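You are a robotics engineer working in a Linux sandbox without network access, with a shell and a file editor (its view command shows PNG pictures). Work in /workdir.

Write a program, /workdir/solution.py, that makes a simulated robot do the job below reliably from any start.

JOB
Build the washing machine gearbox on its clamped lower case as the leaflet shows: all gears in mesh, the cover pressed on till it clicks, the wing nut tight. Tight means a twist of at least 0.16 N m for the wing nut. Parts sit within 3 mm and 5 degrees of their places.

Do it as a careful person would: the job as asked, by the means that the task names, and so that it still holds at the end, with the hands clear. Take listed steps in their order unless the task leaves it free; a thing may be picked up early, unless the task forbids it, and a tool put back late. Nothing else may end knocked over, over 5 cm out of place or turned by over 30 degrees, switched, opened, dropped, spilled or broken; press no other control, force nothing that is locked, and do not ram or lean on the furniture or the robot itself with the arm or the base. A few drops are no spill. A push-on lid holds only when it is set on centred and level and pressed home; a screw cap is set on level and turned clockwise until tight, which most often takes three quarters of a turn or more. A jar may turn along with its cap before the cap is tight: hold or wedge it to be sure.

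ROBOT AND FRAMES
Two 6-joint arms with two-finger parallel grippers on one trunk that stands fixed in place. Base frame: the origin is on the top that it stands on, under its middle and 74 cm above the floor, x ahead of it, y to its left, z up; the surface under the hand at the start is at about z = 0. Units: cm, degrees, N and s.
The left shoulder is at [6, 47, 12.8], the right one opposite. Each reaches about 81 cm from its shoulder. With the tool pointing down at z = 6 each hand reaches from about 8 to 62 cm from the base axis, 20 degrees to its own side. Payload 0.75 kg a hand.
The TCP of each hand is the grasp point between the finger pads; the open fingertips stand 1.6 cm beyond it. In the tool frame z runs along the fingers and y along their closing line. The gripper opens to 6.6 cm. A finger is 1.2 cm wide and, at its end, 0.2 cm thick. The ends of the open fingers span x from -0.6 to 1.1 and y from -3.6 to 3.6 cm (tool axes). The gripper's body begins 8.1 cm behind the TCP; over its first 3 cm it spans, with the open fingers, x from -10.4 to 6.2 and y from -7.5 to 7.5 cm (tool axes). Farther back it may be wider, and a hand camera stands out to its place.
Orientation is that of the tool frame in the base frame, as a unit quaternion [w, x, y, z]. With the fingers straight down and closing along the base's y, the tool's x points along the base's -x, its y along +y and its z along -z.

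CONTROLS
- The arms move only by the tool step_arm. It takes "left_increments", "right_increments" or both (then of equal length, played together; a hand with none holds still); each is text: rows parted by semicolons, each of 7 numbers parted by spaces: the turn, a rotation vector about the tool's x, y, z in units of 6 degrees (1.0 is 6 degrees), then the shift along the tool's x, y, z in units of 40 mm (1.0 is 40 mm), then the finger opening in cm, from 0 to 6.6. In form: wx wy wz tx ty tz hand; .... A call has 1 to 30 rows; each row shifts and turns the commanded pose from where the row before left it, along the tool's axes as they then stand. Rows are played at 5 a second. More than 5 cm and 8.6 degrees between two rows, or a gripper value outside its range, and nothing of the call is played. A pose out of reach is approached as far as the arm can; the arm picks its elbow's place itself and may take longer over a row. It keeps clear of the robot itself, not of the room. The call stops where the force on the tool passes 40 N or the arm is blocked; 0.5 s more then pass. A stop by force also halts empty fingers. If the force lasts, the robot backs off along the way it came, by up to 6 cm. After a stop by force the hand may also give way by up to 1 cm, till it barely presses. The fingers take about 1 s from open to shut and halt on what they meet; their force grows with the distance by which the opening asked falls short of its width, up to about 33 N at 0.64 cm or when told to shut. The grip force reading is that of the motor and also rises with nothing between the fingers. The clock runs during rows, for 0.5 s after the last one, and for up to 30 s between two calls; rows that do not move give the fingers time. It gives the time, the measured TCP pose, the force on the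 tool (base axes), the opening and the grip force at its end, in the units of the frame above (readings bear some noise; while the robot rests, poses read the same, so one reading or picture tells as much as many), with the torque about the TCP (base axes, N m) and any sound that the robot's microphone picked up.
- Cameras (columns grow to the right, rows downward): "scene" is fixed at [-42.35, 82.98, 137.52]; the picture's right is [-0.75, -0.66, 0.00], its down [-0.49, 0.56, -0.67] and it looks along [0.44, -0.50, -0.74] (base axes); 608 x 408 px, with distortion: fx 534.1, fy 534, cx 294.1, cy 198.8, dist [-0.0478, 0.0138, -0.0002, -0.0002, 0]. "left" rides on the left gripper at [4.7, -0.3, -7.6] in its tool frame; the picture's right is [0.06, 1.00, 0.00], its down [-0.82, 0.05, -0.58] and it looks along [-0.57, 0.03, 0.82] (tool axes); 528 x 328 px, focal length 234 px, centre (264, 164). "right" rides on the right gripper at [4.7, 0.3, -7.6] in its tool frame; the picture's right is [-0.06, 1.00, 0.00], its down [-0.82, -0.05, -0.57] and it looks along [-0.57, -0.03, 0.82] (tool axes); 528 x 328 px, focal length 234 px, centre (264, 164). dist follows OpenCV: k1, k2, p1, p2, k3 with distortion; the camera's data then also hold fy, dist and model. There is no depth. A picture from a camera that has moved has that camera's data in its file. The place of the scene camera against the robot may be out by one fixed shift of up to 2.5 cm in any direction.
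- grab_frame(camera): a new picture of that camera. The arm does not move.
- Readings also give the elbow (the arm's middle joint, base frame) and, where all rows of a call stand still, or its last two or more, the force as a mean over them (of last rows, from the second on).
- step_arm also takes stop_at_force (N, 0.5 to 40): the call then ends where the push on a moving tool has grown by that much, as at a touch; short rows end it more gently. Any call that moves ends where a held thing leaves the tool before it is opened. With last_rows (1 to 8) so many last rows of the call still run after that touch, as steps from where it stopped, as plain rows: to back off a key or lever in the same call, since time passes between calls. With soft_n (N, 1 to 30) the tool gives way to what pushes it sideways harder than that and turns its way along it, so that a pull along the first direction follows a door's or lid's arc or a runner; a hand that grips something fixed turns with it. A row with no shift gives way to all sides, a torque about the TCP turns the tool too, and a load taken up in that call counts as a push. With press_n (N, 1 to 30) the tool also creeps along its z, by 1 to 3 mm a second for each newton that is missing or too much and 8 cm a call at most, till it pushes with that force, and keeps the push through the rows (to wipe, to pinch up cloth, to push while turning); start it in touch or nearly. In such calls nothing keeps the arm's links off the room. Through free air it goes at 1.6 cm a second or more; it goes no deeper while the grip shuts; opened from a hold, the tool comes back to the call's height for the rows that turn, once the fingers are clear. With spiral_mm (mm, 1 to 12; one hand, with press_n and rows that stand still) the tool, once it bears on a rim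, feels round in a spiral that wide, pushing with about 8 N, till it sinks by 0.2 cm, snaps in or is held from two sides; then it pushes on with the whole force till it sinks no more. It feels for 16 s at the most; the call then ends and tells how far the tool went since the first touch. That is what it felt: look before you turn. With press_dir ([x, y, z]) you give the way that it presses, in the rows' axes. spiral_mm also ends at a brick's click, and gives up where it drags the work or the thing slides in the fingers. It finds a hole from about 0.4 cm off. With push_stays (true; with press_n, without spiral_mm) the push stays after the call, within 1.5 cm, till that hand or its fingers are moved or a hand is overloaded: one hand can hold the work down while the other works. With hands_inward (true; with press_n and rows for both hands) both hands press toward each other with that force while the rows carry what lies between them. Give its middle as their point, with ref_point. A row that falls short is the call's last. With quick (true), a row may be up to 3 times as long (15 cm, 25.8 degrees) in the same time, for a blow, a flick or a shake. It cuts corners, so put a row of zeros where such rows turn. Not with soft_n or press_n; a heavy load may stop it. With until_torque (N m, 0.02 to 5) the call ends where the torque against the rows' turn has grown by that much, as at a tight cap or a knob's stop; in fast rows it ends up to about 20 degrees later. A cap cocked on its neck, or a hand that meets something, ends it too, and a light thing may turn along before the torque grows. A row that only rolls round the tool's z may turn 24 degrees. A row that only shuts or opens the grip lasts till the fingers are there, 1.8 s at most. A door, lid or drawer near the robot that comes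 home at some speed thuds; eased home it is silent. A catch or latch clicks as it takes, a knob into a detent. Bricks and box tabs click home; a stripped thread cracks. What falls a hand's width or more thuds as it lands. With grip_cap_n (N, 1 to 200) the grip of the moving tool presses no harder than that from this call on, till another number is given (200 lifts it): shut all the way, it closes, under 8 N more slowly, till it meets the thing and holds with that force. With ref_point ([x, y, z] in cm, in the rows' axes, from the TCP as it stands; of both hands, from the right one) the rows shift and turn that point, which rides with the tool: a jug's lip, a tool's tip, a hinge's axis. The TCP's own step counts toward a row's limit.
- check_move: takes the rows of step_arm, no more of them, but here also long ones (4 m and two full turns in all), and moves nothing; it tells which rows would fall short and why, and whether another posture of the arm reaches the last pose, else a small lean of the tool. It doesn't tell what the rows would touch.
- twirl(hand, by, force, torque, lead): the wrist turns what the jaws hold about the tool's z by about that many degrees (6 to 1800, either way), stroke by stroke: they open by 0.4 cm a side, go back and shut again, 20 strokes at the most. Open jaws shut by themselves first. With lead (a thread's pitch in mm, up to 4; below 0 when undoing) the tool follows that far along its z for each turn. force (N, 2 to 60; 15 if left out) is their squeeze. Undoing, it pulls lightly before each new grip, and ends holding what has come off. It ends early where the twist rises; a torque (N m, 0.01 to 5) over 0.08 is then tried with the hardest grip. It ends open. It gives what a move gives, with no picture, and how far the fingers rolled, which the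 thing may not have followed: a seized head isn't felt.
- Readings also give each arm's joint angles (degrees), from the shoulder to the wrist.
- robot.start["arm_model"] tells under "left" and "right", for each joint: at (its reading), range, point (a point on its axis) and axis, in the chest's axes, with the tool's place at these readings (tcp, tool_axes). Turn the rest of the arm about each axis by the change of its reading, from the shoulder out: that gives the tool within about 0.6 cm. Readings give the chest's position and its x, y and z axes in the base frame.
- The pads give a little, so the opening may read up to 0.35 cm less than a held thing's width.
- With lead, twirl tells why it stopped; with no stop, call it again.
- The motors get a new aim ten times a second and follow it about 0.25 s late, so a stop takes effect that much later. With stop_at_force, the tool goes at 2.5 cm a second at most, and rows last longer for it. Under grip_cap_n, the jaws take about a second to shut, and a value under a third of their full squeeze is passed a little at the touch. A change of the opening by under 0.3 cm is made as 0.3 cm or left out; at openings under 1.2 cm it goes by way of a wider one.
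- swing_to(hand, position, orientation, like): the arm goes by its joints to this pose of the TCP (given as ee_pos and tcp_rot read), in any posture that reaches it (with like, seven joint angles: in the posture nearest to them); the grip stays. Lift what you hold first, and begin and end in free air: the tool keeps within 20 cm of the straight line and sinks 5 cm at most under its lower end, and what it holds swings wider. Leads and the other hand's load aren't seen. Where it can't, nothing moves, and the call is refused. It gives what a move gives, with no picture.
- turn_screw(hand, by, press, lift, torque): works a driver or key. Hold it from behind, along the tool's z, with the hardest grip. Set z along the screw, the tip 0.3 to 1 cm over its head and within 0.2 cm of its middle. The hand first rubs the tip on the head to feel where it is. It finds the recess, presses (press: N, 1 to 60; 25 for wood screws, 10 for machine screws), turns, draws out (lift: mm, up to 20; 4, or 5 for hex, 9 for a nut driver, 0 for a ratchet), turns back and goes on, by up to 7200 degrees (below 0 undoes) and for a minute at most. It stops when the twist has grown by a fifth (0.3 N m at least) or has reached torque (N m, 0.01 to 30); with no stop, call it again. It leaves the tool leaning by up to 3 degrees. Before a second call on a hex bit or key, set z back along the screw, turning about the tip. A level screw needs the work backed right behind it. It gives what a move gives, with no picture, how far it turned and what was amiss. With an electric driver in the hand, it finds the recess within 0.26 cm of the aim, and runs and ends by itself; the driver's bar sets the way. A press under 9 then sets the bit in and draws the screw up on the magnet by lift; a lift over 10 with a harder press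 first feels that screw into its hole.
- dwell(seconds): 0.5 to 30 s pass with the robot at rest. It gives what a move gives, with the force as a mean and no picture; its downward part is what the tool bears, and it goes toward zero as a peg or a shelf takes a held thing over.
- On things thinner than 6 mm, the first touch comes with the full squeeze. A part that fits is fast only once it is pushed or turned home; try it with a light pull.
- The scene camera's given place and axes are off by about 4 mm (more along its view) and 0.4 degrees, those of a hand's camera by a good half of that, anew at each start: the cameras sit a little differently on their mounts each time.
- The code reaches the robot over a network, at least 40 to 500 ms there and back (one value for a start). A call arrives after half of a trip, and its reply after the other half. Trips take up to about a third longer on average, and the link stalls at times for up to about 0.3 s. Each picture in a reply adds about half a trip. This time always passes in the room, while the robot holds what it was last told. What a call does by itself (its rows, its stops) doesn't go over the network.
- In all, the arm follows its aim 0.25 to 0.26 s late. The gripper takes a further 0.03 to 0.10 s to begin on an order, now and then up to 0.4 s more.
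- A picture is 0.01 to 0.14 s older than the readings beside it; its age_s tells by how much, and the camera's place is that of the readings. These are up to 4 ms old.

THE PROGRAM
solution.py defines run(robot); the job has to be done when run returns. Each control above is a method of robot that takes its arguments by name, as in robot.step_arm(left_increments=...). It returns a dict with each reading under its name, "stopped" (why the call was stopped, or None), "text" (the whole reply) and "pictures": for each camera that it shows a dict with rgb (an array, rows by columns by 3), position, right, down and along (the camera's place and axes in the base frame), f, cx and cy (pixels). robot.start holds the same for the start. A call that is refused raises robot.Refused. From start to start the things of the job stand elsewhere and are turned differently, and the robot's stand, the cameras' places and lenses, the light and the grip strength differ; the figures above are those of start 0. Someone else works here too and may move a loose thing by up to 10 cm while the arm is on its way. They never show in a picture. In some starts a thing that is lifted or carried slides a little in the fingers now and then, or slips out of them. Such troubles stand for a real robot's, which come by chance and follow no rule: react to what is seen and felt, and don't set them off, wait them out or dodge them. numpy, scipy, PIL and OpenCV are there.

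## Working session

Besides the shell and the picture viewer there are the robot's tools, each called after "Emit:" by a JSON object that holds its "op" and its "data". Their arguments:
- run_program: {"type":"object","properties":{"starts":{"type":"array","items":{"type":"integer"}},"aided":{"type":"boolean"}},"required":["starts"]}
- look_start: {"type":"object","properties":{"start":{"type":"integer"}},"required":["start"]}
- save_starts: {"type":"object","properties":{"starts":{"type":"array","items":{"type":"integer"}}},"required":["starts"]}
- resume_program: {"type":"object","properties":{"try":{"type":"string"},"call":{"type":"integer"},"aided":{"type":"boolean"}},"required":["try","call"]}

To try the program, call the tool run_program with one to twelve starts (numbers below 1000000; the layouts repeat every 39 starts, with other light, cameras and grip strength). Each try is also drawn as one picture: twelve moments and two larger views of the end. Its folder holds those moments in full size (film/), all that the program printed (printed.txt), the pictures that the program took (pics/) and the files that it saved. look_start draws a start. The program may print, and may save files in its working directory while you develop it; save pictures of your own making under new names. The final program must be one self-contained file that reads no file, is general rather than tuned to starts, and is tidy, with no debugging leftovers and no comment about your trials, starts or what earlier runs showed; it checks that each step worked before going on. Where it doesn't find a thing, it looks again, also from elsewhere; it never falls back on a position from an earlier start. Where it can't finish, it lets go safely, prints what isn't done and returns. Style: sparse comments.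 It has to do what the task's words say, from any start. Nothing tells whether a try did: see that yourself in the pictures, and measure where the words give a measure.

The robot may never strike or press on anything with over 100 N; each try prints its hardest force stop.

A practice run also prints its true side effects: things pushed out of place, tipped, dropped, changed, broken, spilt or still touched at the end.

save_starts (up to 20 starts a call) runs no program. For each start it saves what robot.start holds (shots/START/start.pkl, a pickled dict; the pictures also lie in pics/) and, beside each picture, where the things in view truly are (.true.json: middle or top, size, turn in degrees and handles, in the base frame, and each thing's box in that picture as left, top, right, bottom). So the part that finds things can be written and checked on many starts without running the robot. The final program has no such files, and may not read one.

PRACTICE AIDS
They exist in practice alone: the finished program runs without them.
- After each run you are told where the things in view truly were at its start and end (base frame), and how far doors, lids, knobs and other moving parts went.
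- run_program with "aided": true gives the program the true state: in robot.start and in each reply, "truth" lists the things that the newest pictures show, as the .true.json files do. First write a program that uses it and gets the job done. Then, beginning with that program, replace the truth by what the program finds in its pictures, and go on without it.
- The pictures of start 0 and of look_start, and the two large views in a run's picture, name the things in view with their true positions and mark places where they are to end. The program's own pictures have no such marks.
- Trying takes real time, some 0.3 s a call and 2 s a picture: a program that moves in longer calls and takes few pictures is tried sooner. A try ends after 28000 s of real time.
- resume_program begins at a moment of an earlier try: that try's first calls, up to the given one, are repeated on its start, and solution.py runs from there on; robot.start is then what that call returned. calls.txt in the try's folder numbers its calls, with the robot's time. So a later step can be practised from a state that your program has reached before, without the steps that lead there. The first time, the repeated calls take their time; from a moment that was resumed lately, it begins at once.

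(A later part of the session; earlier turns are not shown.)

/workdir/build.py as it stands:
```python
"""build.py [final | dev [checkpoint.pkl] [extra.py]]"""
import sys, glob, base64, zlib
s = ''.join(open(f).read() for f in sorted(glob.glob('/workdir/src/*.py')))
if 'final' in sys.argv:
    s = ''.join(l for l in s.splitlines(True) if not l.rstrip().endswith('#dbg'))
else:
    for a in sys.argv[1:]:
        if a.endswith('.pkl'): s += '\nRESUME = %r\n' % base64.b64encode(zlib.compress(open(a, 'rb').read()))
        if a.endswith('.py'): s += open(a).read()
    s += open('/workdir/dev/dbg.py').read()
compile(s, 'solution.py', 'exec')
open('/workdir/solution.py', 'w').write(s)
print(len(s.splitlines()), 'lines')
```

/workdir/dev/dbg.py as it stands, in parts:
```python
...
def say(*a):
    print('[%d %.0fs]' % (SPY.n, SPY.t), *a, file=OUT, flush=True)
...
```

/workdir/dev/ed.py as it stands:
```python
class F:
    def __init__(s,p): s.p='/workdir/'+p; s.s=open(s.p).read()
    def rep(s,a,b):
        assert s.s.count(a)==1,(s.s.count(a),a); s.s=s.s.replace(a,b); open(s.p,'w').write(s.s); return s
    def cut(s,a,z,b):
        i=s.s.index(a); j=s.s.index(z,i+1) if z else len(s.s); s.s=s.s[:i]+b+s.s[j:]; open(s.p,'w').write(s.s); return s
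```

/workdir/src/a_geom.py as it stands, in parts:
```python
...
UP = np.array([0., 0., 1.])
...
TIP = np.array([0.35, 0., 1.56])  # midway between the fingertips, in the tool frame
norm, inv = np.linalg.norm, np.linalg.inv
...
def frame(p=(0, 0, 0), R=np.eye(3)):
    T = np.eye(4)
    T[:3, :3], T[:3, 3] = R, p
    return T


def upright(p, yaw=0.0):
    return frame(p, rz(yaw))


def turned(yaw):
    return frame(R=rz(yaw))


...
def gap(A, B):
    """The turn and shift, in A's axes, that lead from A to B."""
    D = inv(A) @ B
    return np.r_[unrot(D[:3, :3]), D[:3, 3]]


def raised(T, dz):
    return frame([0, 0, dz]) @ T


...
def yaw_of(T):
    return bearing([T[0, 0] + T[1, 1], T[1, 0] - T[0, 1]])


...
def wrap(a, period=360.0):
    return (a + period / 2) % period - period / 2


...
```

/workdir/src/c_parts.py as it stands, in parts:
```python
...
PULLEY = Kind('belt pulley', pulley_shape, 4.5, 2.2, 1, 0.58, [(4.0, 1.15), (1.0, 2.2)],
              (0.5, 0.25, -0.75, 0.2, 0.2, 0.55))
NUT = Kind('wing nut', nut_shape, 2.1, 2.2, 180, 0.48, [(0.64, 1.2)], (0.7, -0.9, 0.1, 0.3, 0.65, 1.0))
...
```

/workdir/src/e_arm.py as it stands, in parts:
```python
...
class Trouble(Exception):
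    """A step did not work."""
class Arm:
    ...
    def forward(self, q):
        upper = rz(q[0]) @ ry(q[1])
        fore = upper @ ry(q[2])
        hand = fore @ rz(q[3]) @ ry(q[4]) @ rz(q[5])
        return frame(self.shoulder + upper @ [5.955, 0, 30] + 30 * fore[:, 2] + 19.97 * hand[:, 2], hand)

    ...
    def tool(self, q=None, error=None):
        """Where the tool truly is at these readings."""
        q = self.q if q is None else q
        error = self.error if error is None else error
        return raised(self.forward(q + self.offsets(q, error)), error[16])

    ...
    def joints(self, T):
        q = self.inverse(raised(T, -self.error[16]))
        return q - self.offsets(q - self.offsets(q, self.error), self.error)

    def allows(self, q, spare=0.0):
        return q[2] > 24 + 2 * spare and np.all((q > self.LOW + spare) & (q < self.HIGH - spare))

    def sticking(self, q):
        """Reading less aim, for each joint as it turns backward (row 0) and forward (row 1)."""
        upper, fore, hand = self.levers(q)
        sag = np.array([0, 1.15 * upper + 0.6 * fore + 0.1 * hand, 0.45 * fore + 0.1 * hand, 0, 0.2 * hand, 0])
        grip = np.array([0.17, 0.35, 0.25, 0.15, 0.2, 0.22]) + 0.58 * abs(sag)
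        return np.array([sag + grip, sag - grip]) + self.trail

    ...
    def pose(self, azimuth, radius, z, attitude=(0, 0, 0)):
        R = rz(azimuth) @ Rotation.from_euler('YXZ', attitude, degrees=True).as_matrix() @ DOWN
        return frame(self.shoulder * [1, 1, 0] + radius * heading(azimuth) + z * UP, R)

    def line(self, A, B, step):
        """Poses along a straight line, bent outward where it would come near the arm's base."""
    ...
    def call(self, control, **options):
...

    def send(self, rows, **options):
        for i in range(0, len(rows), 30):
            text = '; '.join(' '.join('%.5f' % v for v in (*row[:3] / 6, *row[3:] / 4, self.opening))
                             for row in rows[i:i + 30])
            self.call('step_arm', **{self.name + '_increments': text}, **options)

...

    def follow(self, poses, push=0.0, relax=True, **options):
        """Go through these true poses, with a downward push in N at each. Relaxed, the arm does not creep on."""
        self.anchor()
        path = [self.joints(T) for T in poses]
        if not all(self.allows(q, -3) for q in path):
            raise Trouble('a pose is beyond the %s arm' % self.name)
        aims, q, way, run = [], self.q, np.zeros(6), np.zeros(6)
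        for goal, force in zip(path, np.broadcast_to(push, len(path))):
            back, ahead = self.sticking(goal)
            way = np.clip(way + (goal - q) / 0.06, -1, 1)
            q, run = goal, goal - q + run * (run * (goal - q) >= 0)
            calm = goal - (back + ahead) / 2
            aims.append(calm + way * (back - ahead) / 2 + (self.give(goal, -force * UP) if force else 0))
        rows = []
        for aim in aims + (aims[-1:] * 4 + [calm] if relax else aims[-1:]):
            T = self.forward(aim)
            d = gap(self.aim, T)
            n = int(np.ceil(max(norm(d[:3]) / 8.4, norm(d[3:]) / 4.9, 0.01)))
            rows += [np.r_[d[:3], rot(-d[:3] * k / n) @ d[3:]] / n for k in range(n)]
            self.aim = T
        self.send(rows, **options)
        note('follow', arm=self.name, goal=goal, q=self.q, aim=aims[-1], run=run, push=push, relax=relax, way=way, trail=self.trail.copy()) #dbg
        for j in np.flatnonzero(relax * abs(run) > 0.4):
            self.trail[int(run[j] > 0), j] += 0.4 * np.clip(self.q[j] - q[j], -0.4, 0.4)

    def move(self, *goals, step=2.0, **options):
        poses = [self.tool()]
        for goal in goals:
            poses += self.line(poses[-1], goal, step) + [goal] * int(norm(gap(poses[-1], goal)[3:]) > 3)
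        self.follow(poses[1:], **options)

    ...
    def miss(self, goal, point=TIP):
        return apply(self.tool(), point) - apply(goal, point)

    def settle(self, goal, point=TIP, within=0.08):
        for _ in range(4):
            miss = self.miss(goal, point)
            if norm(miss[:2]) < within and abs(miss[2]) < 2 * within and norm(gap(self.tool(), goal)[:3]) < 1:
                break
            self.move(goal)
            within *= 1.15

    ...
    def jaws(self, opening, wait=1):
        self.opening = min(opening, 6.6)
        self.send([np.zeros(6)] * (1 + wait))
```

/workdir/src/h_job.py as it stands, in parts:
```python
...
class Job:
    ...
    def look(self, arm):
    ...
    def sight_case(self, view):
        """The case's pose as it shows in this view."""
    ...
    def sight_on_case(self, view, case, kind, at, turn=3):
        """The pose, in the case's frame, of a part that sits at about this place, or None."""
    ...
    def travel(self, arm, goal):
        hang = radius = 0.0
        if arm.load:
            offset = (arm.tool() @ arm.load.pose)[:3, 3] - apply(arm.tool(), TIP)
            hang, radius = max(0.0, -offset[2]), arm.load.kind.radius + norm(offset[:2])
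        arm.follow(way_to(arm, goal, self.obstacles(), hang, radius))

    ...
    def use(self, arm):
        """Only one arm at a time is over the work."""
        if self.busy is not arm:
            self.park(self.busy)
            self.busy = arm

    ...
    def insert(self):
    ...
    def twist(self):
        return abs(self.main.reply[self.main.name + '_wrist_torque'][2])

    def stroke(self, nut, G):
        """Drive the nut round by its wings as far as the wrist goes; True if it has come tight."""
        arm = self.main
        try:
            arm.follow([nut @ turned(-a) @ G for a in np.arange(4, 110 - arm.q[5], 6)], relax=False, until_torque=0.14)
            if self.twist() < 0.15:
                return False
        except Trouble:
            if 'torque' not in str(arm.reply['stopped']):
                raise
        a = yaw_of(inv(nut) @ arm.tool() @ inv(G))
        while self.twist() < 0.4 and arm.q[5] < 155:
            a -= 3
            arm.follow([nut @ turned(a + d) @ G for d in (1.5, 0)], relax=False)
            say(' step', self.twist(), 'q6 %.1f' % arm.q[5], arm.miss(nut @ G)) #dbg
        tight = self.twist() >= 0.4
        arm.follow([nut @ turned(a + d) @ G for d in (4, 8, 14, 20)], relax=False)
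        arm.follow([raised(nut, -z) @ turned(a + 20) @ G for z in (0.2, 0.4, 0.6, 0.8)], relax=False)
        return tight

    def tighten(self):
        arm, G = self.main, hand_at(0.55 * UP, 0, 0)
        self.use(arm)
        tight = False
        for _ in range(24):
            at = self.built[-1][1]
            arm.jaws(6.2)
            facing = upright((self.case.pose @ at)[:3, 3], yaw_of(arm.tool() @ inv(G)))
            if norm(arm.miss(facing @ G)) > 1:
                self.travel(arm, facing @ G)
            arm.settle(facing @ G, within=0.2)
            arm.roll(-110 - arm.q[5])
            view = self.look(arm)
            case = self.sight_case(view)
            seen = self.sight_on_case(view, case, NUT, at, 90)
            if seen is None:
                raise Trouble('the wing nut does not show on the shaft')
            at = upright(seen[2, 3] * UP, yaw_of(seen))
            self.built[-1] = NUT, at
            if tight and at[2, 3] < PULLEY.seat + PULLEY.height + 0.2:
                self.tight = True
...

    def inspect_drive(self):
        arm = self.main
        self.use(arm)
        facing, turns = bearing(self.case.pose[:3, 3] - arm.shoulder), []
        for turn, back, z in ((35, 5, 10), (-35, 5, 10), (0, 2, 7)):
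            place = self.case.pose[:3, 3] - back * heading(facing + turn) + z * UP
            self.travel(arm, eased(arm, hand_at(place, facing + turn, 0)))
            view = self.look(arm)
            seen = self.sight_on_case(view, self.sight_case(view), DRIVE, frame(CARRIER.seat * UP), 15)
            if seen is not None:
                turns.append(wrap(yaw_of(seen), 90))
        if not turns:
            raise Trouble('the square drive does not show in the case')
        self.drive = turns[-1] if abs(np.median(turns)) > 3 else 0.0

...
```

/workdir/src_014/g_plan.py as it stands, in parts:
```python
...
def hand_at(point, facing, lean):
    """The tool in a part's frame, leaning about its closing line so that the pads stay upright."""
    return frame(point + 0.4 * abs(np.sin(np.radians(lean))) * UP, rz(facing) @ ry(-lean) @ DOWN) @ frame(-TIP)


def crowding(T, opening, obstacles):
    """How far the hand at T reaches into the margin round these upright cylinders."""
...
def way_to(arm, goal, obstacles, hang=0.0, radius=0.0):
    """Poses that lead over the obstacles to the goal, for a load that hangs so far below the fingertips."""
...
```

```bash
cd /workdir && python3 - <<'E'
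import sys; sys.path.insert(0,'dev')
from ed import F
f=F('src/e_arm.py')
f.rep("""1.15 * upper + 0.6 * fore + 0.1 * hand, 0.45 * fore + 0.1 * hand, 0""","""1.15 * upper + 0.75 * fore + 0.1 * hand, 0.33 * fore + 0.1 * hand, 0""")
f.rep("""            self.trail[int(run[j] > 0), j] += 0.4 * np.clip(self.q[j] - q[j], -0.4, 0.4)
""","""            rates = np.where([run[j] < 0, run[j] > 0], 0.22, 0.1)
            self.trail[:, j] = np.clip(self.trail[:, j] + rates * np.clip(self.q[j] - q[j], -0.4, 0.4), -0.6, 0.6)
""")
f.cut("    def send(self","    def follow",'''    def text(self, rows):
        return {self.name + '_increments': '; '.join(
            ' '.join('%.5f' % v for v in (*row[:3] / 6, *row[3:] / 4, self.opening)) for row in rows)}

    def send(self, rows, **options):
        for i in range(0, len(rows), 30):
            self.call('step_arm', **self.text(rows[i:i + 30]), **options)

    def anchor(self, afresh=False):
        """Rows count from the robot's last aim; set that outright where it is unknown or may have drifted."""
        if self.aim is None or afresh:
            aim = self.forward(self.q - self.sticking(self.q).mean(0)) if self.aim is None else self.aim
            try:
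                self.call('swing_to', hand=self.name, position=aim[:3, 3].tolist(),
                          orientation=np.roll(Rotation.from_matrix(aim[:3, :3]).as_quat(), 1).tolist(),
                          like=self.reply[self.name + '_joint angles'])
                self.aim = aim
            except self.robot.Refused:
                self.aim = self.forward(self.q) if self.aim is None else self.aim

''')
f=F('src/h_job.py')
f.rep("""        arm.follow(way_to(arm, goal""","""        arm.anchor(afresh=True)
        arm.follow(way_to(arm, goal""")
f.cut("    def stroke(self","    def inspect_drive",'''    def stroke(self, nut, G):
        """Drive the nut round by its wings as far as the wrist goes; True if it has come tight."""
        arm = self.main
        try:
            for turns in np.array_split(np.arange(4, 110 - arm.q[5], 6), 3):
                arm.follow([nut @ turned(-a) @ G for a in turns], relax=False, until_torque=0.14)
                if self.twist() > 0.15:
                    break
            else:
                return False
        except Trouble:
            if 'torque' not in str(arm.reply['stopped']):
                raise
        a = yaw_of(inv(nut) @ arm.tool() @ inv(G))
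        while self.twist() < 0.4 and arm.q[5] < 155:
            a -= 3
            arm.follow([nut @ turned(a + d) @ G for d in (1.5, 0)], relax=False)
            say(' step', self.twist(), 'q6 %.1f' % arm.q[5], arm.miss(nut @ G)) #dbg
        return self.twist() >= 0.4

    def sight_nut(self, G):
        """Wind the wrist back with the fingers wide round the nut, and see how the nut stands."""
        arm, at = self.main, self.built[-1][1]
        arm.jaws(6.2)
        arm.anchor(afresh=True)
        around = upright((self.case.pose @ at)[:3, 3], yaw_of(arm.tool() @ inv(G))) @ G
        if norm(arm.miss(around)) > 0.7:
            self.travel(arm, raised(around, 3))
            arm.settle(raised(around, 3), within=0.2)
            arm.move(around, step=0.8)
        arm.roll(-110 - arm.q[5])
        view = self.look(arm)
        case = self.sight_case(view)
        seen = self.sight_on_case(view, case, NUT, at, 90)
        if seen is None:
            raise Trouble('the wing nut does not show on the shaft')
        self.built[-1] = NUT, upright(seen[2, 3] * UP, yaw_of(seen))
        return case @ self.built[-1][1]

    def tighten(self):
        """The fingers stay just clear of the nut's body, so that they cannot tug at the shaft."""
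        arm, G = self.main, hand_at(0.35 * UP, 0, 0)
        self.use(arm)
        for _ in range(24):
            nut = self.sight_nut(G)
            nut = min((nut, nut @ turned(180)), key=lambda T: abs(wrap(arm.joints(T @ G)[5] + 55)))
            arm.settle(nut @ G, within=0.12)
            arm.jaws(2.4)
            if self.stroke(nut, G):
                arm.jaws(4.0)
                self.sight_nut(G)
                self.tight = self.built[-1][1][2, 3] < PULLEY.seat + PULLEY.height + 0.2
                break
        if not self.tight:
            raise Trouble('the wing nut does not come down tight')

''')
E
cat > dev/x2.py <<'E'

def run(robot):
    job = Job(robot); arm = job.arms[0]; job.use(arm)
    arm.move(arm.pose(60, 30, 14), step=3)
    first = True
    for r in (13, 16, 19, 22, 25):
        for lean in (-45, -30, -15, 0):
            out = ''
            for roll in range(-150, 151, 30):
                T = arm.pose(70, r, 0.4, (-lean, 0, roll)) @ frame(-TIP)
                P = [arm.aim] + arm.line(arm.aim, raised(T, 6), 50)[::3] + [raised(T, 6), raised(T, 3), T]
                t = robot.check_move(**arm.text([gap(a, b) for a, b in zip(P, P[1:])]))
                if first or (r, lean, roll) == (25, 0, 0): say({k: v for k, v in t.items() if k != 'truth'}); first = False
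                q = arm.joints(T)
                out += ' %s%s%.1f' % ('B' if 'body' in t['text'] else 'S' if 'short by' in t['text'] else '.', '' if arm.allows(q) else '!', crowding(T, 3.7, []))
            say(r, lean, out, q[1:3].round(), q[4].round())
E
python3 build.py dev/x2.py
```

```text
1720 lines
```

Emit:
{"op": "run_program", "data": {"starts": [9], "aided": true}}

```text
start 9: the program ran to its end; ended at 33 s after 224 calls; force stops 0; side effects: none; picture: runs/016_start9/film.png
truly, at the start (base frame, cm): planet carrier middle [28.1, -6.7, 1.6], turned -142.0 degrees; planet gear middle [26.9, -33.9, 1.2], turned -79.0 degrees; planet gear middle [19.1, -29.7, 1.2], turned 39.0 degrees; planet gear middle [26.1, 14.8, 1.2], turned -125.0 degrees; planet gear middle [17.5, -1.4, 1.2], turned 30.0 degrees; sun gear shaft middle [21.3, -20.3, 4.0], turned -161.0 degrees; ring gear middle [42.2, 18.0, 0.8], turned 165.0 degrees; belt pulley middle [30.6, -57.2, 1.1], turned 95.0 degrees; gearbox cover middle [36.8, -39.5, 1.4], turned -94.0 degrees; wing nut middle [9.3, -31.6, 1.1], turned 170.0 degrees; leaflet middle [57.7, -13.7, 13.3], turned -90.0 degrees; buzzer middle [37.7, 30.5, 1.8], turned -90.0 degrees; white relay middle [32.7, 31.7, 1.9], turned -90.0 degrees; control card middle [37.7, 36.0, 2.5], turned -90.0 degrees; rectifier module middle [32.7, 38.0, 2.1], turned -90.0 degrees; pink parts block middle [32.7, 37.5, 1.2], turned -90.0 degrees
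truly, at the end (base frame, cm): planet carrier middle [28.1, -6.7, 1.6], turned -142.0 degrees; planet gear middle [26.9, -33.9, 1.2], turned -79.0 degrees; planet gear middle [19.1, -29.7, 1.2], turned 39.0 degrees; planet gear middle [26.1, 14.8, 1.2], turned -125.0 degrees; planet gear middle [17.5, -1.4, 1.2], turned 30.0 degrees; sun gear shaft middle [21.3, -20.3, 4.0], turned -161.0 degrees; ring gear middle [42.2, 18.0, 0.8], turned 165.0 degrees; belt pulley middle [30.6, -57.2, 1.1], turned 95.0 degrees; gearbox cover middle [36.8, -39.5, 1.4], turned -94.0 degrees; wing nut middle [9.3, -31.6, 1.1], turned 170.0 degrees; control card middle [37.7, 36.0, 2.5], turned -90.0 degrees; rectifier module middle [32.7, 38.0, 2.1], turned -90.0 degrees; buzzer middle [37.7, 30.5, 1.8], turned -90.0 degrees; pink parts block middle [32.7, 37.5, 1.2], turned -90.0 degrees; white relay middle [32.7, 31.7, 1.9], turned -90.0 degrees; ceramic fuse middle [27.7, 37.5, 2.1], turned -90.0 degrees
wall 33 cpu 2 pics 0
```

```bash
cd /workdir && cut -c1-900 runs/016_start9/say.txt
```

```text
[5 10s] TEXT None ['every row is in reach']
[5 10s] {'stopped': None, 'text': 'every row is in reach', 'every row is in reach': '', 'pictures': {}}
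[6 10s] TEXT None ['every row is in reach']
[7 10s] TEXT None ["right hand would fall short: row 7, 8 (row 7: the arm would meet the robot's body; short by 2.6 cm and 0.0 degrees; another posture of the arm reaches the last pose)"]
[8 10s] TEXT None ["right hand would fall short: row 6, 7 (row 6: the arm would meet the robot's body; short by 2.9 cm and 0.0 degrees; another posture of the arm reaches the last pose)"]
[9 10s] TEXT None ['every row is in reach']
[10 10s] TEXT None ['every row is in reach']
[11 10s] TEXT None ['every row is in reach']
[12 10s] TEXT None ['every row is in reach']
[13 10s] TEXT None ["right hand would fall short: row 8, 9 (row 8: the arm would meet the robot's body; short by 2.6 cm and 0.0 degrees; another posture of the arm reaches the last pose)"]
[14 10s] TEXT None ["right hand would fall short: row 9, 10 (row 9: the arm would meet the robot's body; short by 2.8 cm and 0.0 degrees; another posture of the arm reaches the last pose)"]
[15 10s] TEXT None ['every row is in reach']
[15 10s] 13 -45  .0.0 .0.0 B0.0 B0.0 .0.0 .0.0 .0.0 .0.0 B0.0 B0.0 .0.0 [ 11. 136.] 78.0
[16 10s] TEXT None ['every row is in reach']
[17 10s] TEXT None ['every row is in reach']
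[18 10s] TEXT None ["right hand would fall short: row 5, 6, 7, 8 (row 5: the arm would meet the robot's body; short by 0.9 cm and 4.0 degrees; no clear posture reaches the last pose from here)"]
[19 10s] TEXT None ["right hand would fall short: row 4, 5, 6 (row 4: the arm would meet the robot's body; short by 1.0 cm and 3.0 degrees; no clear posture reaches the last pose from here)"]
[20 10s] TEXT None ['every row is in reach']
[21 10s] TEXT None ['every row is in reach']
[22 10s] TEXT None ['every row is in reach']
[23 10s] TEXT None ["right hand would fall short: row 6, 7 (row 6: the arm would meet the robot's body; short by 1.1 cm and 0.0 degrees; another posture of the arm reaches the last pose)"]
[24 10s] TEXT None ["right hand would fall short: row 6, 7, 8 (row 6: the arm would meet the robot's body; short by 0.8 cm and 5.0 degrees; no clear posture reaches the last pose from here)"]
[25 10s] TEXT None ["right hand would fall short: row 8, 9, 10 (row 8: the arm would meet the robot's body; short by 0.9 cm and 7.0 degrees; no clear posture reaches the last pose from here)"]
[26 10s] TEXT None ["right hand would fall short: row 10, 11 (row 10: the arm would meet the robot's body; short by 1.2 cm and 0.0 degrees; another posture of the arm reaches the last pose)"]
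[26 10s] 13 -30  .1.2 .0.4 B0.0 B0.0 .0.0 .0.0 .0.0 B0.0 B0.0 B0.4 B1.2 [ -1. 144.] 68.0
[27 10s] TEXT None ["right hand would fall short: row 9, 10 (row 9: the arm would meet the robot's body; short by 2.4 cm and 0.0 degrees; no clear posture reaches the last pose from here; it does with the tool turned by [-3.0, 14.0, -3.0] degrees about the base axes)"]
[28 10s] TEXT None ["right hand would fall short: row 6, 7, 8, 9 (row 6: the arm would meet the robot's body; short by 0.6 cm and 3.0 degrees; no clear posture reaches the last pose from here; it does with the tool turned by [-19.0, 22.0, -4.0] degrees about the base axes)"]
[29 10s] TEXT None ["right hand would fall short: row 5, 6, 7 (row 5: the arm would meet the robot's body; short by 1.3 cm and 5.0 degrees; no clear posture reaches the last pose from here)"]
[30 10s] TEXT None ["right hand would fall short: row 4, 5, 6 (row 4: the arm would meet the robot's body; short by 1.3 cm and 3.0 degrees; no clear posture reaches the last pose from here)"]
[31 10s] TEXT None ["right hand would fall short: row 4, 5 (row 4: the arm would meet the robot's body; short by 3.0 cm and 0.0 degrees; no clear posture reaches the last pose from here; it does with the tool turned by [-11.0, -9.0, 3.0] degrees about the base axes)"]
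[32 10s] TEXT None ['every row is in reach']
[33 10s] TEXT None ["right hand would fall short: row 6 (row 6: the arm would meet the robot's body; short by 2.2 cm and 0.0 degrees; no clear posture reaches the last pose from here; it does with the tool turned by [-15.0, -2.0, 2.0] degrees about the base axes)"]
[34 10s] TEXT None ["right hand would fall short: row 5, 6, 7 (row 5: the arm would meet the robot's body; short by 0.5 cm and 2.0 degrees; no clear posture reaches the last pose from here; it does with the tool turned by [-30.0, 3.0, 2.0] degrees about the base axes)"]
[35 10s] TEXT None ["right hand would fall short: row 6, 7, 8 (row 6: the arm would meet the robot's body; short by 1.3 cm and 8.0 degrees; no clear posture reaches the last pose from here)"]
[36 10s] TEXT None ["right hand would fall short: row 7, 8, 9, 10 (row 7: the arm would meet the robot's body; short by 1.5 cm and 11.0 degrees; no clear posture reaches the last pose from here)"]
[37 10s] TEXT None ["right hand would fall short: row 9, 10, 11 (row 9: the arm would meet the robot's body; short by 0.6 cm and 6.0 degrees; no clear posture reaches the last pose from here; it does with the tool turned by [-23.0, -18.0, 7.0] degrees about the base axes)"]
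[37 10s] 13 -15  B2.7 B3.4 B2.5 B3.1 B1.8 .1.0 B1.8 B3.1 B2.5 B3.4 B2.7 [-15. 152.] 58.0
[38 10s] TEXT None ["right hand would fall short: row 8, 9, 10 (row 8: the arm would meet the robot's body; short by 1.1 cm and 7.0 degrees; no clear posture reaches the last pose from here; it does with the tool turned by [-25.0, 17.0, 0.0] degrees about the base axes)"]
[39 10s] TEXT None ["right hand would fall short: row 6, 7, 8, 9 (row 6: the arm would meet the robot's body; short by 1.8 cm and 9.0 degrees; no clear posture reaches the last pose from here)"]
[40 10s] TEXT None ["right hand would fall short: row 5, 6, 7 (row 5: the arm would meet the robot's body; short by 2.0 cm and 8.0 degrees; no clear posture reaches the last pose from here)"]
[41 10s] TEXT None ["right hand would fall short: row 4, 5, 6 (row 4: the arm would meet the robot's body; short by 1.9 cm and 4.0 degrees; no clear posture reaches the last pose from here)"]
[42 10s] TEXT None ["right hand would fall short: row 2, 3, 4 (row 2: the arm would meet the robot's body; short by 0.8 cm and 1.0 degrees; no clear posture reaches the last pose from here)"]
[43 10s] TEXT None ["right hand would fall short: row 4 (row 4: the arm would meet the robot's body; short by 1.7 cm and 0.0 degrees; no clear posture reaches the last pose from here; it does with the tool turned by [-14.0, -6.0, 0.0] degrees about the base axes)"]
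[44 10s] TEXT None ["right hand would fall short: row 3, 4, 5 (row 3: the arm would meet the robot's body; short by 0.4 cm and 1.0 degrees; no clear posture reaches the last pose from here; it does with the tool turned by [-30.0, -5.0, 0.0] degrees about the base axes)"]
[45 10s] TEXT None ["right hand would fall short: row 5, 6, 7 (row 5: the arm would meet the robot's body; short by 1.4 cm and 6.0 degrees; no clear posture reaches the last pose from here)"]
[46 10s] TEXT None ["right hand would fall short: row 6, 7, 8 (row 6: the arm would meet the robot's body; short by 2.0 cm and 11.0 degrees; no clear posture reaches the last pose from here)"]
[47 10s] TEXT None ["right hand would fall short: row 7, 8, 9, 10 (row 7: the arm would meet the robot's body; short by 2.1 cm and 15.0 degrees; no clear posture reaches the last pose from here)"]
[48 10s] TEXT None ["right hand would fall short: row 8, 9, 10, 11 (row 8: the arm would meet the robot's body; short by 0.9 cm and 8.0 degrees; no clear posture reaches the last pose from here)"]
[48 10s] 13 0  B5.1 B5.1 B5.1 B5.1 B4.5 B3.6 B4.5 B5.1 B5.1 B5.1 B5.1 [-30. 161.] 49.0
[49 10s] TEXT None ['every row is in reach']
[50 10s] TEXT None ['every row is in reach']
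[51 10s] TEXT None ['every row is in reach']
[52 10s] TEXT None ['every row is in reach']
[53 10s] TEXT None ['every row is in reach']
[54 10s] TEXT None ['every row is in reach']
[55 10s] TEXT None ['every row is in reach']
[56 10s] TEXT None ['every row is in reach']
[57 10s] TEXT None ['every row is in reach']
[58 10s] TEXT None ['every row is in reach']
[59 10s] TEXT None ['every row is in reach']
[59 10s] 16 -45  .0.0 .0.0 .0.0 .0.0 .0.0 .0.0 .0.0 .0.0 .0.0 .0.0 .0.0 [ 15. 129.] 81.0
[60 10s] TEXT None ['every row is in reach']
[61 10s] TEXT None ['every row is in reach']
[62 10s] TEXT None ['every row is in reach']
[63 10s] TEXT None ['every row is in reach']
[64 10s] TEXT None ['every row is in reach']
[65 10s] TEXT None ['every row is in reach']
[66 10s] TEXT None ['every row is in reach']
[67 10s] TEXT None ['every row is in reach']
[68 10s] TEXT None ['every row is in reach']
[69 10s] TEXT None ['every row is in reach']
[70 10s] TEXT None ['every row is in reach']
[70 10s] 16 -30  .0.0 .0.0 .0.0 .0.0 .0.0 .0.0 .0.0 .0.0 .0.0 .0.0 .0.0 [  3. 138.] 69.0
[71 10s] TEXT None ['every row is in reach']
[72 10s] TEXT None ['every row is in reach']
[73 10s] TEXT None ['every row is in reach']
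[74 10s] TEXT None ['every row is in reach']
[75 10s] TEXT None ['every row is in reach']
[76 10s] TEXT None ['every row is in reach']
[77 10s] TEXT None ['every row is in reach']
[78 10s] TEXT None ['every row is in reach']
[79 10s] TEXT None ['every row is in reach']
[80 10s] TEXT None ['every row is in reach']
[81 10s] TEXT None ['every row is in reach']
[81 10s] 16 -15  .2.3 .0.6 .0.0 .0.2 .0.0 .0.0 .0.0 .0.2 .0.0 .0.6 .2.3 [ -9. 147.] 58.0
[82 10s] TEXT None ['every row is in reach']
[83 10s] TEXT None ["right hand would fall short: row 9 (row 9: the arm would meet the robot's body; short by 3.3 cm and 0.0 degrees; no clear posture reaches the last pose from here; it does with the tool turned by [-10.0, 11.0, 0.0] degrees about the base axes)"]
[84 10s] TEXT None ["right hand would fall short: row 6, 7 (row 6: the arm would meet the robot's body; short by 1.2 cm and 0.0 degrees; no clear posture reaches the last pose from here; it does with the tool turned by [-14.0, 5.0, 0.0] degrees about the base axes)"]
[85 10s] TEXT None ["right hand would fall short: row 5, 6 (row 5: the arm would meet the robot's body; short by 1.0 cm and 0.0 degrees; no clear posture reaches the last pose from here; it does with the tool turned by [-15.0, -3.0, 0.0] degrees about the base axes)"]
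[86 10s] TEXT None ['every row is in reach']
[87 10s] TEXT None ['every row is in reach']
[88 10s] TEXT None ['every row is in reach']
[89 10s] TEXT None ["right hand would fall short: row 7 (row 7: the arm would meet the robot's body; short by 2.7 cm and 0.0 degrees; no clear posture reaches the last pose from here; it does with the tool turned by [-11.0, -10.0, 0.0] degrees about the base axes)"]
[90 10s] TEXT None ["right hand would fall short: row 7, 8 (row 7: the arm would meet the robot's body; short by 1.0 cm and 0.0 degrees; no clear posture reaches the last pose from here; it does with the tool turned by [-14.0, -6.0, 0.0] degrees about the base axes)"]
[91 10s] TEXT None ["right hand would fall short: row 9, 10 (row 9: the arm would meet the robot's body; short by 1.2 cm and 0.0 degrees; no clear posture reaches the last pose from here; it does with the tool turned by [-15.0, -3.0, 0.0] degrees about the base axes)"]
[92 10s] TEXT None ["right hand would fall short: row 11 (row 11: the arm would meet the robot's body; short by 2.2 cm and 0.0 degrees; no clear posture reaches the last pose from here; it does with the tool turned by [-11.0, -10.0, 0.0] degrees about the base axes)"]
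[92 10s] 16 0  .4.9 B3.3 B2.3 B2.9 .1.5 .0.7 .1.5 B2.9 B2.3 B3.3 B4.9 [-22. 156.] 46.0
[93 10s] TEXT None ['every row is in reach']
[94 10s] TEXT None ['every row is in reach']
[95 10s] TEXT None ['every row is in reach']
[96 10s] TEXT None ['every row is in reach']
[97 10s] TEXT None ['every row is in reach']
[98 10s] TEXT None ['every row is in reach']
[99 10s] TEXT None ['every row is in reach']
[100 10s] TEXT None ['every row is in reach']
[101 10s] TEXT None ['every row is in reach']
[102 10s] TEXT None ['every row is in reach']
[103 10s] TEXT None ['every row is in reach']
[103 10s] 19 -45  .0.0 .0.0 .0.0 .0.0 .0.0 .0.0 .0.0 .0.0 .0.0 .0.0 .0.0 [ 19. 123.] 84.0
[104 10s] TEXT None ['every row is in reach']
[105 10s] TEXT None ['every row is in reach']
[106 10s] TEXT None ['every row is in reach']
[107 10s] TEXT None ['every row is in reach']
[108 10s] TEXT None ['every row is in reach']
[109 10s] TEXT None ['every row is in reach']
[110 10s] TEXT None ['every row is in reach']
[111 10s] TEXT None ['every row is in reach']
[112 10s] TEXT None ['every row is in reach']
[113 10s] TEXT None ['every row is in reach']
[114 10s] TEXT None ['every row is in reach']
[114 10s] 19 -30  .0.0 .0.0 .0.0 .0.0 .0.0 .0.0 .0.0 .0.0 .0.0 .0.0 .0.0 [  7. 131.] 71.0
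[115 10s] TEXT None ['every row is in reach']
[116 10s] TEXT None ['every row is in reach']
[117 10s] TEXT None ['every row is in reach']
[118 10s] TEXT None ['every row is in reach']
[119 10s] TEXT None ['every row is in reach']
[120 10s] TEXT None ['every row is in reach']
[121 10s] TEXT None ['every row is in reach']
[122 10s] TEXT None ['every row is in reach']
[123 10s] TEXT None ['every row is in reach']
[124 10s] TEXT None ['every row is in reach']
[125 10s] TEXT None ['every row is in reach']
[125 10s] 19 -15  .0.0 .0.0 .0.0 .0.0 .0.0 .0.0 .0.0 .0.0 .0.0 .0.0 .0.0 [ -4. 141.] 58.0
[126 10s] TEXT None ['every row is in reach']
[127 10s] TEXT None ['every row is in reach']
[128 10s] TEXT None ['every row is in reach']
[129 10s] TEXT None ['every row is in reach']
[130 10s] TEXT None ['every row is in reach']
[131 10s] TEXT None ['every row is in reach']
[132 10s] TEXT None ['every row is in reach']
[133 10s] TEXT None ['every row is in reach']
[134 10s] TEXT None ['every row is in reach']
[135 10s] TEXT None ['every row is in reach']
[136 10s] TEXT None ['every row is in reach']
[136 10s] 19 0  .2.2 .0.3 .0.0 .0.0 .0.0 .0.0 .0.0 .0.0 .0.0 .0.3 .2.2 [-16. 151.] 45.0
[137 10s] TEXT None ['every row is in reach']
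[138 10s] TEXT None ['every row is in reach']
[139 10s] TEXT None ['every row is in reach']
[140 10s] TEXT None ['every row is in reach']
[141 10s] TEXT None ['every row is in reach']
[142 10s] TEXT None ['every row is in reach']
[143 10s] TEXT None ['every row is in reach']
[144 10s] TEXT None ['every row is in reach']
[145 10s] TEXT None ['every row is in reach']
[146 10s] TEXT None ['every row is in reach']
[147 10s] TEXT None ['every row is in reach']
[147 10s] 22 -45  .0.0 .0.0 .0.0 .0.0 .0.0 .0.0 .0.0 .0.0 .0.0 .0.0 .0.0 [ 23. 116.] 87.0
[148 10s] TEXT None ['every row is in reach']
[149 10s] TEXT None ['every row is in reach']
[150 10s] TEXT None ['every row is in reach']
[151 10s] TEXT None ['every row is in reach']
[152 10s] TEXT None ['every row is in reach']
[153 10s] TEXT None ['every row is in reach']
[154 10s] TEXT None ['every row is in reach']
[155 10s] TEXT None ['every row is in reach']
[156 10s] TEXT None ['every row is in reach']
[157 10s] TEXT None ['every row is in reach']
[158 10s] TEXT None ['every row is in reach']
[158 10s] 22 -30  .0.0 .0.0 .0.0 .0.0 .0.0 .0.0 .0.0 .0.0 .0.0 .0.0 .0.0 [ 12. 125.] 73.0
[159 10s] TEXT None ['every row is in reach']
[160 10s] TEXT None ['every row is in reach']
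[161 10s] TEXT None ['every row is in reach']
[162 10s] TEXT None ['every row is in reach']
[163 10s] TEXT None ['every row is in reach']
[164 10s] TEXT None ['every row is in reach']
[165 10s] TEXT None ['every row is in reach']
[166 10s] TEXT None ['every row is in reach']
[167 10s] TEXT None ['every row is in reach']
[168 10s] TEXT None ['every row is in reach']
[169 10s] TEXT None ['every row is in reach']
[169 10s] 22 -15  .0.0 .0.0 .0.0 .0.0 .0.0 .0.0 .0.0 .0.0 .0.0 .0.0 .0.0 [  1. 135.] 59.0
[170 10s] TEXT None ['every row is in reach']
[171 10s] TEXT None ['every row is in reach']
[172 10s] TEXT None ['every row is in reach']
[173 10s] TEXT None ['every row is in reach']
[174 10s] TEXT None ['every row is in reach']
[175 10s] TEXT None ['every row is in reach']
[176 10s] TEXT None ['every row is in reach']
[177 10s] TEXT None ['every row is in reach']
[178 10s] TEXT None ['every row is in reach']
[179 10s] TEXT None ['every row is in reach']
[180 10s] TEXT None ['every row is in reach']
[180 10s] 22 0  .0.0 .0.0 .0.0 .0.0 .0.0 .0.0 .0.0 .0.0 .0.0 .0.0 .0.0 [-10. 146.] 44.0
[181 10s] TEXT None ['every row is in reach']
[182 10s] TEXT None ['every row is in reach']
[183 10s] TEXT None ['every row is in reach']
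[184 10s] TEXT None ['every row is in reach']
[185 10s] TEXT None ['every row is in reach']
[186 10s] TEXT None ['every row is in reach']
[187 10s] TEXT None ['every row is in reach']
[188 10s] TEXT None ['every row is in reach']
[189 10s] TEXT None ['every row is in reach']
[190 10s] TEXT None ['every row is in reach']
[191 10s] TEXT None ['every row is in reach']
[191 10s] 25 -45  .0.0 .0.0 .0.0 .0.0 .0.0 .0.0 .0.0 .0.0 .0.0 .0.0 .0.0 [ 27. 108.] 90.0
[192 10s] TEXT None ['every row is in reach']
[193 10s] TEXT None ['every row is in reach']
[194 10s] TEXT None ['every row is in reach']
[195 10s] TEXT None ['every row is in reach']
[196 10s] TEXT None ['every row is in reach']
[197 10s] TEXT None ['every row is in reach']
[198 10s] TEXT None ['every row is in reach']
[199 10s] TEXT None ['every row is in reach']
[200 10s] TEXT None ['every row is in reach']
[201 10s] TEXT None ['every row is in reach']
[202 10s] TEXT None ['every row is in reach']
[202 10s] 25 -30  .0.0 .0.0 .0.0 .0.0 .0.0 .0.0 .0.0 .0.0 .0.0 .0.0 .0.0 [ 16. 118.] 76.0
[203 10s] TEXT None ['every row is in reach']
[204 10s] TEXT None ['every row is in reach']
[205 10s] TEXT None ['every row is in reach']
[206 10s] TEXT None ['every row is in reach']
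[207 10s] TEXT None ['every row is in reach']
[208 10s] TEXT None ['every row is in reach']
[209 10s] TEXT None ['every row is in reach']
[210 10s] TEXT None ['every row is in reach']
[211 10s] TEXT None ['every row is in reach']
[212 10s] TEXT None ['every row is in reach']
[213 10s] TEXT None ['every row is in reach']
[213 10s] 25 -15  .0.0 .0.0 .0.0 .0.0 .0.0 .0.0 .0.0 .0.0 .0.0 .0.0 .0.0 [  5. 129.] 61.0
[214 10s] TEXT None ['every row is in reach']
[215 10s] TEXT None ['every row is in reach']
[216 10s] TEXT None ['every row is in reach']
[217 10s] TEXT None ['every row is in reach']
[218 10s] TEXT None ['every row is in reach']
[219 10s] TEXT None ['every row is in reach']
[219 10s] {'stopped': None, 'text': 'every row is in reach', 'every row is in reach': '', 'pictures': {}}
[220 10s] TEXT None ['every row is in reach']
[221 10s] TEXT None ['every row is in reach']
[222 10s] TEXT None ['every row is in reach']
[223 10s] TEXT None ['every row is in reach']
[224 10s] TEXT None ['every row is in reach']
[224 10s] 25 0  .0.0 .0.0 .0.0 .0.0 .0.0 .0.0 .0.0 .0.0 .0.0 .0.0 .0.0 [ -5. 140.] 45.0
```

```bash
cd /workdir && ls && wc -l src/*.py dev/*.py && cat src/a_geom.py src/b_shape.py
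```

```text
build.py
dev
pics
runs
shots
solution.py
src
src_014
start0
tmp
   103 src/a_geom.py
   108 src/b_shape.py
   196 src/c_parts.py
   212 src/d_view.py
   199 src/e_arm.py
   131 src/f_bench.py
    73 src/g_plan.py
   615 src/h_job.py
    12 dev/calls.py
    13 dev/crop.py
    67 dev/dbg.py
    26 dev/e1.py
    13 dev/e2.py
    30 dev/e3.py
    20 dev/e4.py
    36 dev/e5.py
    22 dev/e6.py
    11 dev/e7.py
     6 dev/ed.py
   159 dev/explib.py
   112 dev/geo.py
    55 dev/models.py
    14 dev/mont.py
    19 dev/off.py
    26 dev/plot.py
    14 dev/show.py
    34 dev/x1.py
    16 dev/x2.py
  2342 total
import itertools
import re

import cv2
import numpy as np
from scipy.spatial import ConvexHull
from scipy.spatial.transform import Rotation

# ---------------------------------------------------------------- poses (cm, degrees)

UP = np.array([0., 0., 1.])
DOWN = np.diag([-1., 1., -1.])
TIP = np.array([0.35, 0., 1.56])  # midway between the fingertips, in the tool frame
norm, inv = np.linalg.norm, np.linalg.inv


def rot(v):
    return cv2.Rodrigues(np.radians(np.asarray(v, float)))[0]


def unrot(R):
    return Rotation.from_matrix(R).as_rotvec(degrees=True)


def rx(a):
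    return rot([a, 0, 0])


def ry(a):
    return rot([0, a, 0])


def rz(a):
    return rot([0, 0, a])


def frame(p=(0, 0, 0), R=np.eye(3)):
    T = np.eye(4)
    T[:3, :3], T[:3, 3] = R, p
    return T


def upright(p, yaw=0.0):
    return frame(p, rz(yaw))


def turned(yaw):
    return frame(R=rz(yaw))


def about(p, R):
    return frame(p - R @ p, R)


def apply(T, P):
    return np.asarray(P, float) @ T[:3, :3].T + T[:3, 3]


def nudge(T, d):
    return T @ frame(d[3:], rot(d[:3]))


def gap(A, B):
    """The turn and shift, in A's axes, that lead from A to B."""
    D = inv(A) @ B
    return np.r_[unrot(D[:3, :3]), D[:3, 3]]


def raised(T, dz):
    return frame([0, 0, dz]) @ T


def bearing(v):
    return np.degrees(np.arctan2(v[1], v[0]))


def heading(a):
    return rz(a)[:, 0]


def yaw_of(T):
    return bearing([T[0, 0] + T[1, 1], T[1, 0] - T[0, 1]])


def acos(x):
    return np.degrees(np.arccos(np.clip(x, -1, 1)))


def tilt_of(T):
    return acos(T[2, 2])


def wrap(a, period=360.0):
    return (a + period / 2) % period - period / 2


def unit(v):
    return v / (norm(v, axis=-1, keepdims=True) + 1e-12)


def camera_frame(picture):
    axes = np.c_[picture['right'], picture['down'], picture['along']]
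    return frame(picture['position'], Rotation.from_matrix(axes).as_matrix())


# ---------------------------------------------------------------- shapes

class Shape:
    """A rigid part made of upright tubes and convex blocks, with points along its edges."""

    def __init__(self, step=0.25):
        self.step = step
        self.rows, self.tubes, self.blocks, self.sides = [], [], [], []

    def add(self, P, T, n1=0.0, n2=0.0):
        self.rows.append(np.hstack([np.broadcast_to(v, P.shape) for v in (P, T, n1, n2)]))

    def count(self, length):
        return max(1, int(round(length / self.step)))

    def circle(self, r, z, x=0.0, y=0.0):
        n = max(12, self.count(2 * np.pi * r))
        a = 2 * np.pi * (np.arange(n) + 0.5) / n
        c, s = np.cos(a), np.sin(a)
        self.add(np.c_[x + r * c, y + r * s, z + 0 * a], np.c_[-s, c, 0 * a])

    def line(self, a, b, n1=0.0, n2=0.0):
        """With two face normals, the line counts only where it is an outline."""
        a, b = np.array(a, float), np.array(b, float)
        n = self.count(norm(b - a))
        self.add(a + np.outer((np.arange(n) + 0.5) / n, b - a), unit(b - a), n1, n2)

    def square(self, half, z):
        for k in range(4):
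            self.line(rz(90 * k) @ [half, -half, z], rz(90 * k) @ [half, half, z])

    def tube(self, r, z0, z1, bore=0.0, x=0.0, y=0.0, show='top foot side bore'):
        self.tubes.append([x, y, r, bore, z0, z1])
        if 'top' in show:
            self.circle(r, z1, x, y)
        if 'foot' in show:
            self.circle(r, z0, x, y)
        if 'bore' in show and bore:
            self.circle(bore, z1, x, y)
        if 'side' in show:
            n = self.count(z1 - z0)
            self.sides += [[x, y, z0 + (z1 - z0) * (k + 0.5) / n, r] for k in range(n)]

    def block(self, corners, crease=None):
        """crease: least angle between two faces for their edge to show; None for no edges."""
        V = np.array(corners, float)
        hull = ConvexHull(V)
        E = hull.equations
        self.blocks.append(np.unique(E.round(5), axis=0))
        if crease is None:
            return
        for i, others in enumerate(hull.neighbors):
            for j in others[others > i]:
                cos = E[i, :3] @ E[j, :3]
                a, b = V[np.intersect1d(hull.simplices[i], hull.simplices[j])]
                if cos > 0.9995 or norm(a - b) < 0.5 * self.step:
                    continue
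                self.line(a, b, *(() if cos < np.cos(np.radians(crease)) else (E[i, :3], E[j, :3])))

    def done(self):
        self.rows = np.vstack(self.rows + [np.zeros((0, 12))])
        self.tubes = np.array(self.tubes).reshape(-1, 6)
        self.sides = np.array(self.sides).reshape(-1, 4)
        self.first = np.cumsum([0] + [len(b) for b in self.blocks[:-1]])
        self.planes = np.vstack(self.blocks) if self.blocks else None
        return self

    def hides(self, eye, P, margin=-0.02):
        """Which of the points P lie behind this shape, grown by margin, as seen from eye."""
        D = P - eye
        hidden = np.zeros(len(P), bool)
        if len(self.tubes):
            x, y, r, bore, z0, z1 = self.tubes.T[:, :, None]
            dz = np.where(abs(D[:, 2]) < 1e-9, 1e-9, D[:, 2])
            ta, tb = (z0 - margin - eye[2]) / dz, (z1 + margin - eye[2]) / dz
            a = D[:, 0] ** 2 + D[:, 1] ** 2 + 1e-12
            mid = ((x - eye[0]) * D[:, 0] + (y - eye[1]) * D[:, 1]) / a
            miss = (x - eye[0]) ** 2 + (y - eye[1]) ** 2 - a * mid ** 2
            outer = np.sqrt(np.maximum((r + margin) ** 2 - miss, 0) / a)
            inner = np.sqrt(np.maximum((bore - margin) ** 2 * (bore > 0) - miss, 0) / a)
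            lo = np.maximum(np.maximum(np.minimum(ta, tb), mid - outer), 0)
            hi = np.minimum(np.minimum(np.maximum(ta, tb), mid + outer), 1)
            hidden |= ((lo < hi) & ((lo < mid - inner) | (hi > mid + inner))).any(0)
        if self.planes is not None:
            slope = self.planes[:, :3] @ D.T
            slope[abs(slope) < 1e-9] = 1e-9
            t = (margin - self.planes[:, :3] @ eye - self.planes[:, 3])[:, None] / slope
            lo = np.maximum.reduceat(np.where(slope < 0, t, 0), self.first)
            hi = np.minimum.reduceat(np.where(slope > 0, t, 1), self.first)
            hidden |= (np.maximum(lo, 0) < np.minimum(hi, 1)).any(0)
        return hidden

    def edges(self, eye):
        """All edge points with their directions, and which of them show from eye."""
        P, T, n1, n2 = np.hsplit(self.rows, 4)
        on = (n1 * (eye - P)).sum(1) * (n2 * (eye - P)).sum(1) <= 0
        if len(self.sides):
            C, r = self.sides[:, :3], self.sides[:, 3:]
            v = (eye - C) * [1, 1, 0]
            cos = np.minimum(r / (norm(v, axis=1, keepdims=True) + 1e-9), 1)
            out, across = r * cos * unit(v), r * np.sqrt(1 - cos ** 2) * np.cross(UP, unit(v))
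            P = np.vstack([P, C + out + across, C + out - across])
            T = np.vstack([T, np.tile(UP, (2 * len(C), 1))])
            on = np.r_[on, cos[:, 0] < 0.6, cos[:, 0] < 0.6]
        on[on] = ~self.hides(eye, P[on])
        return P, T, on
```

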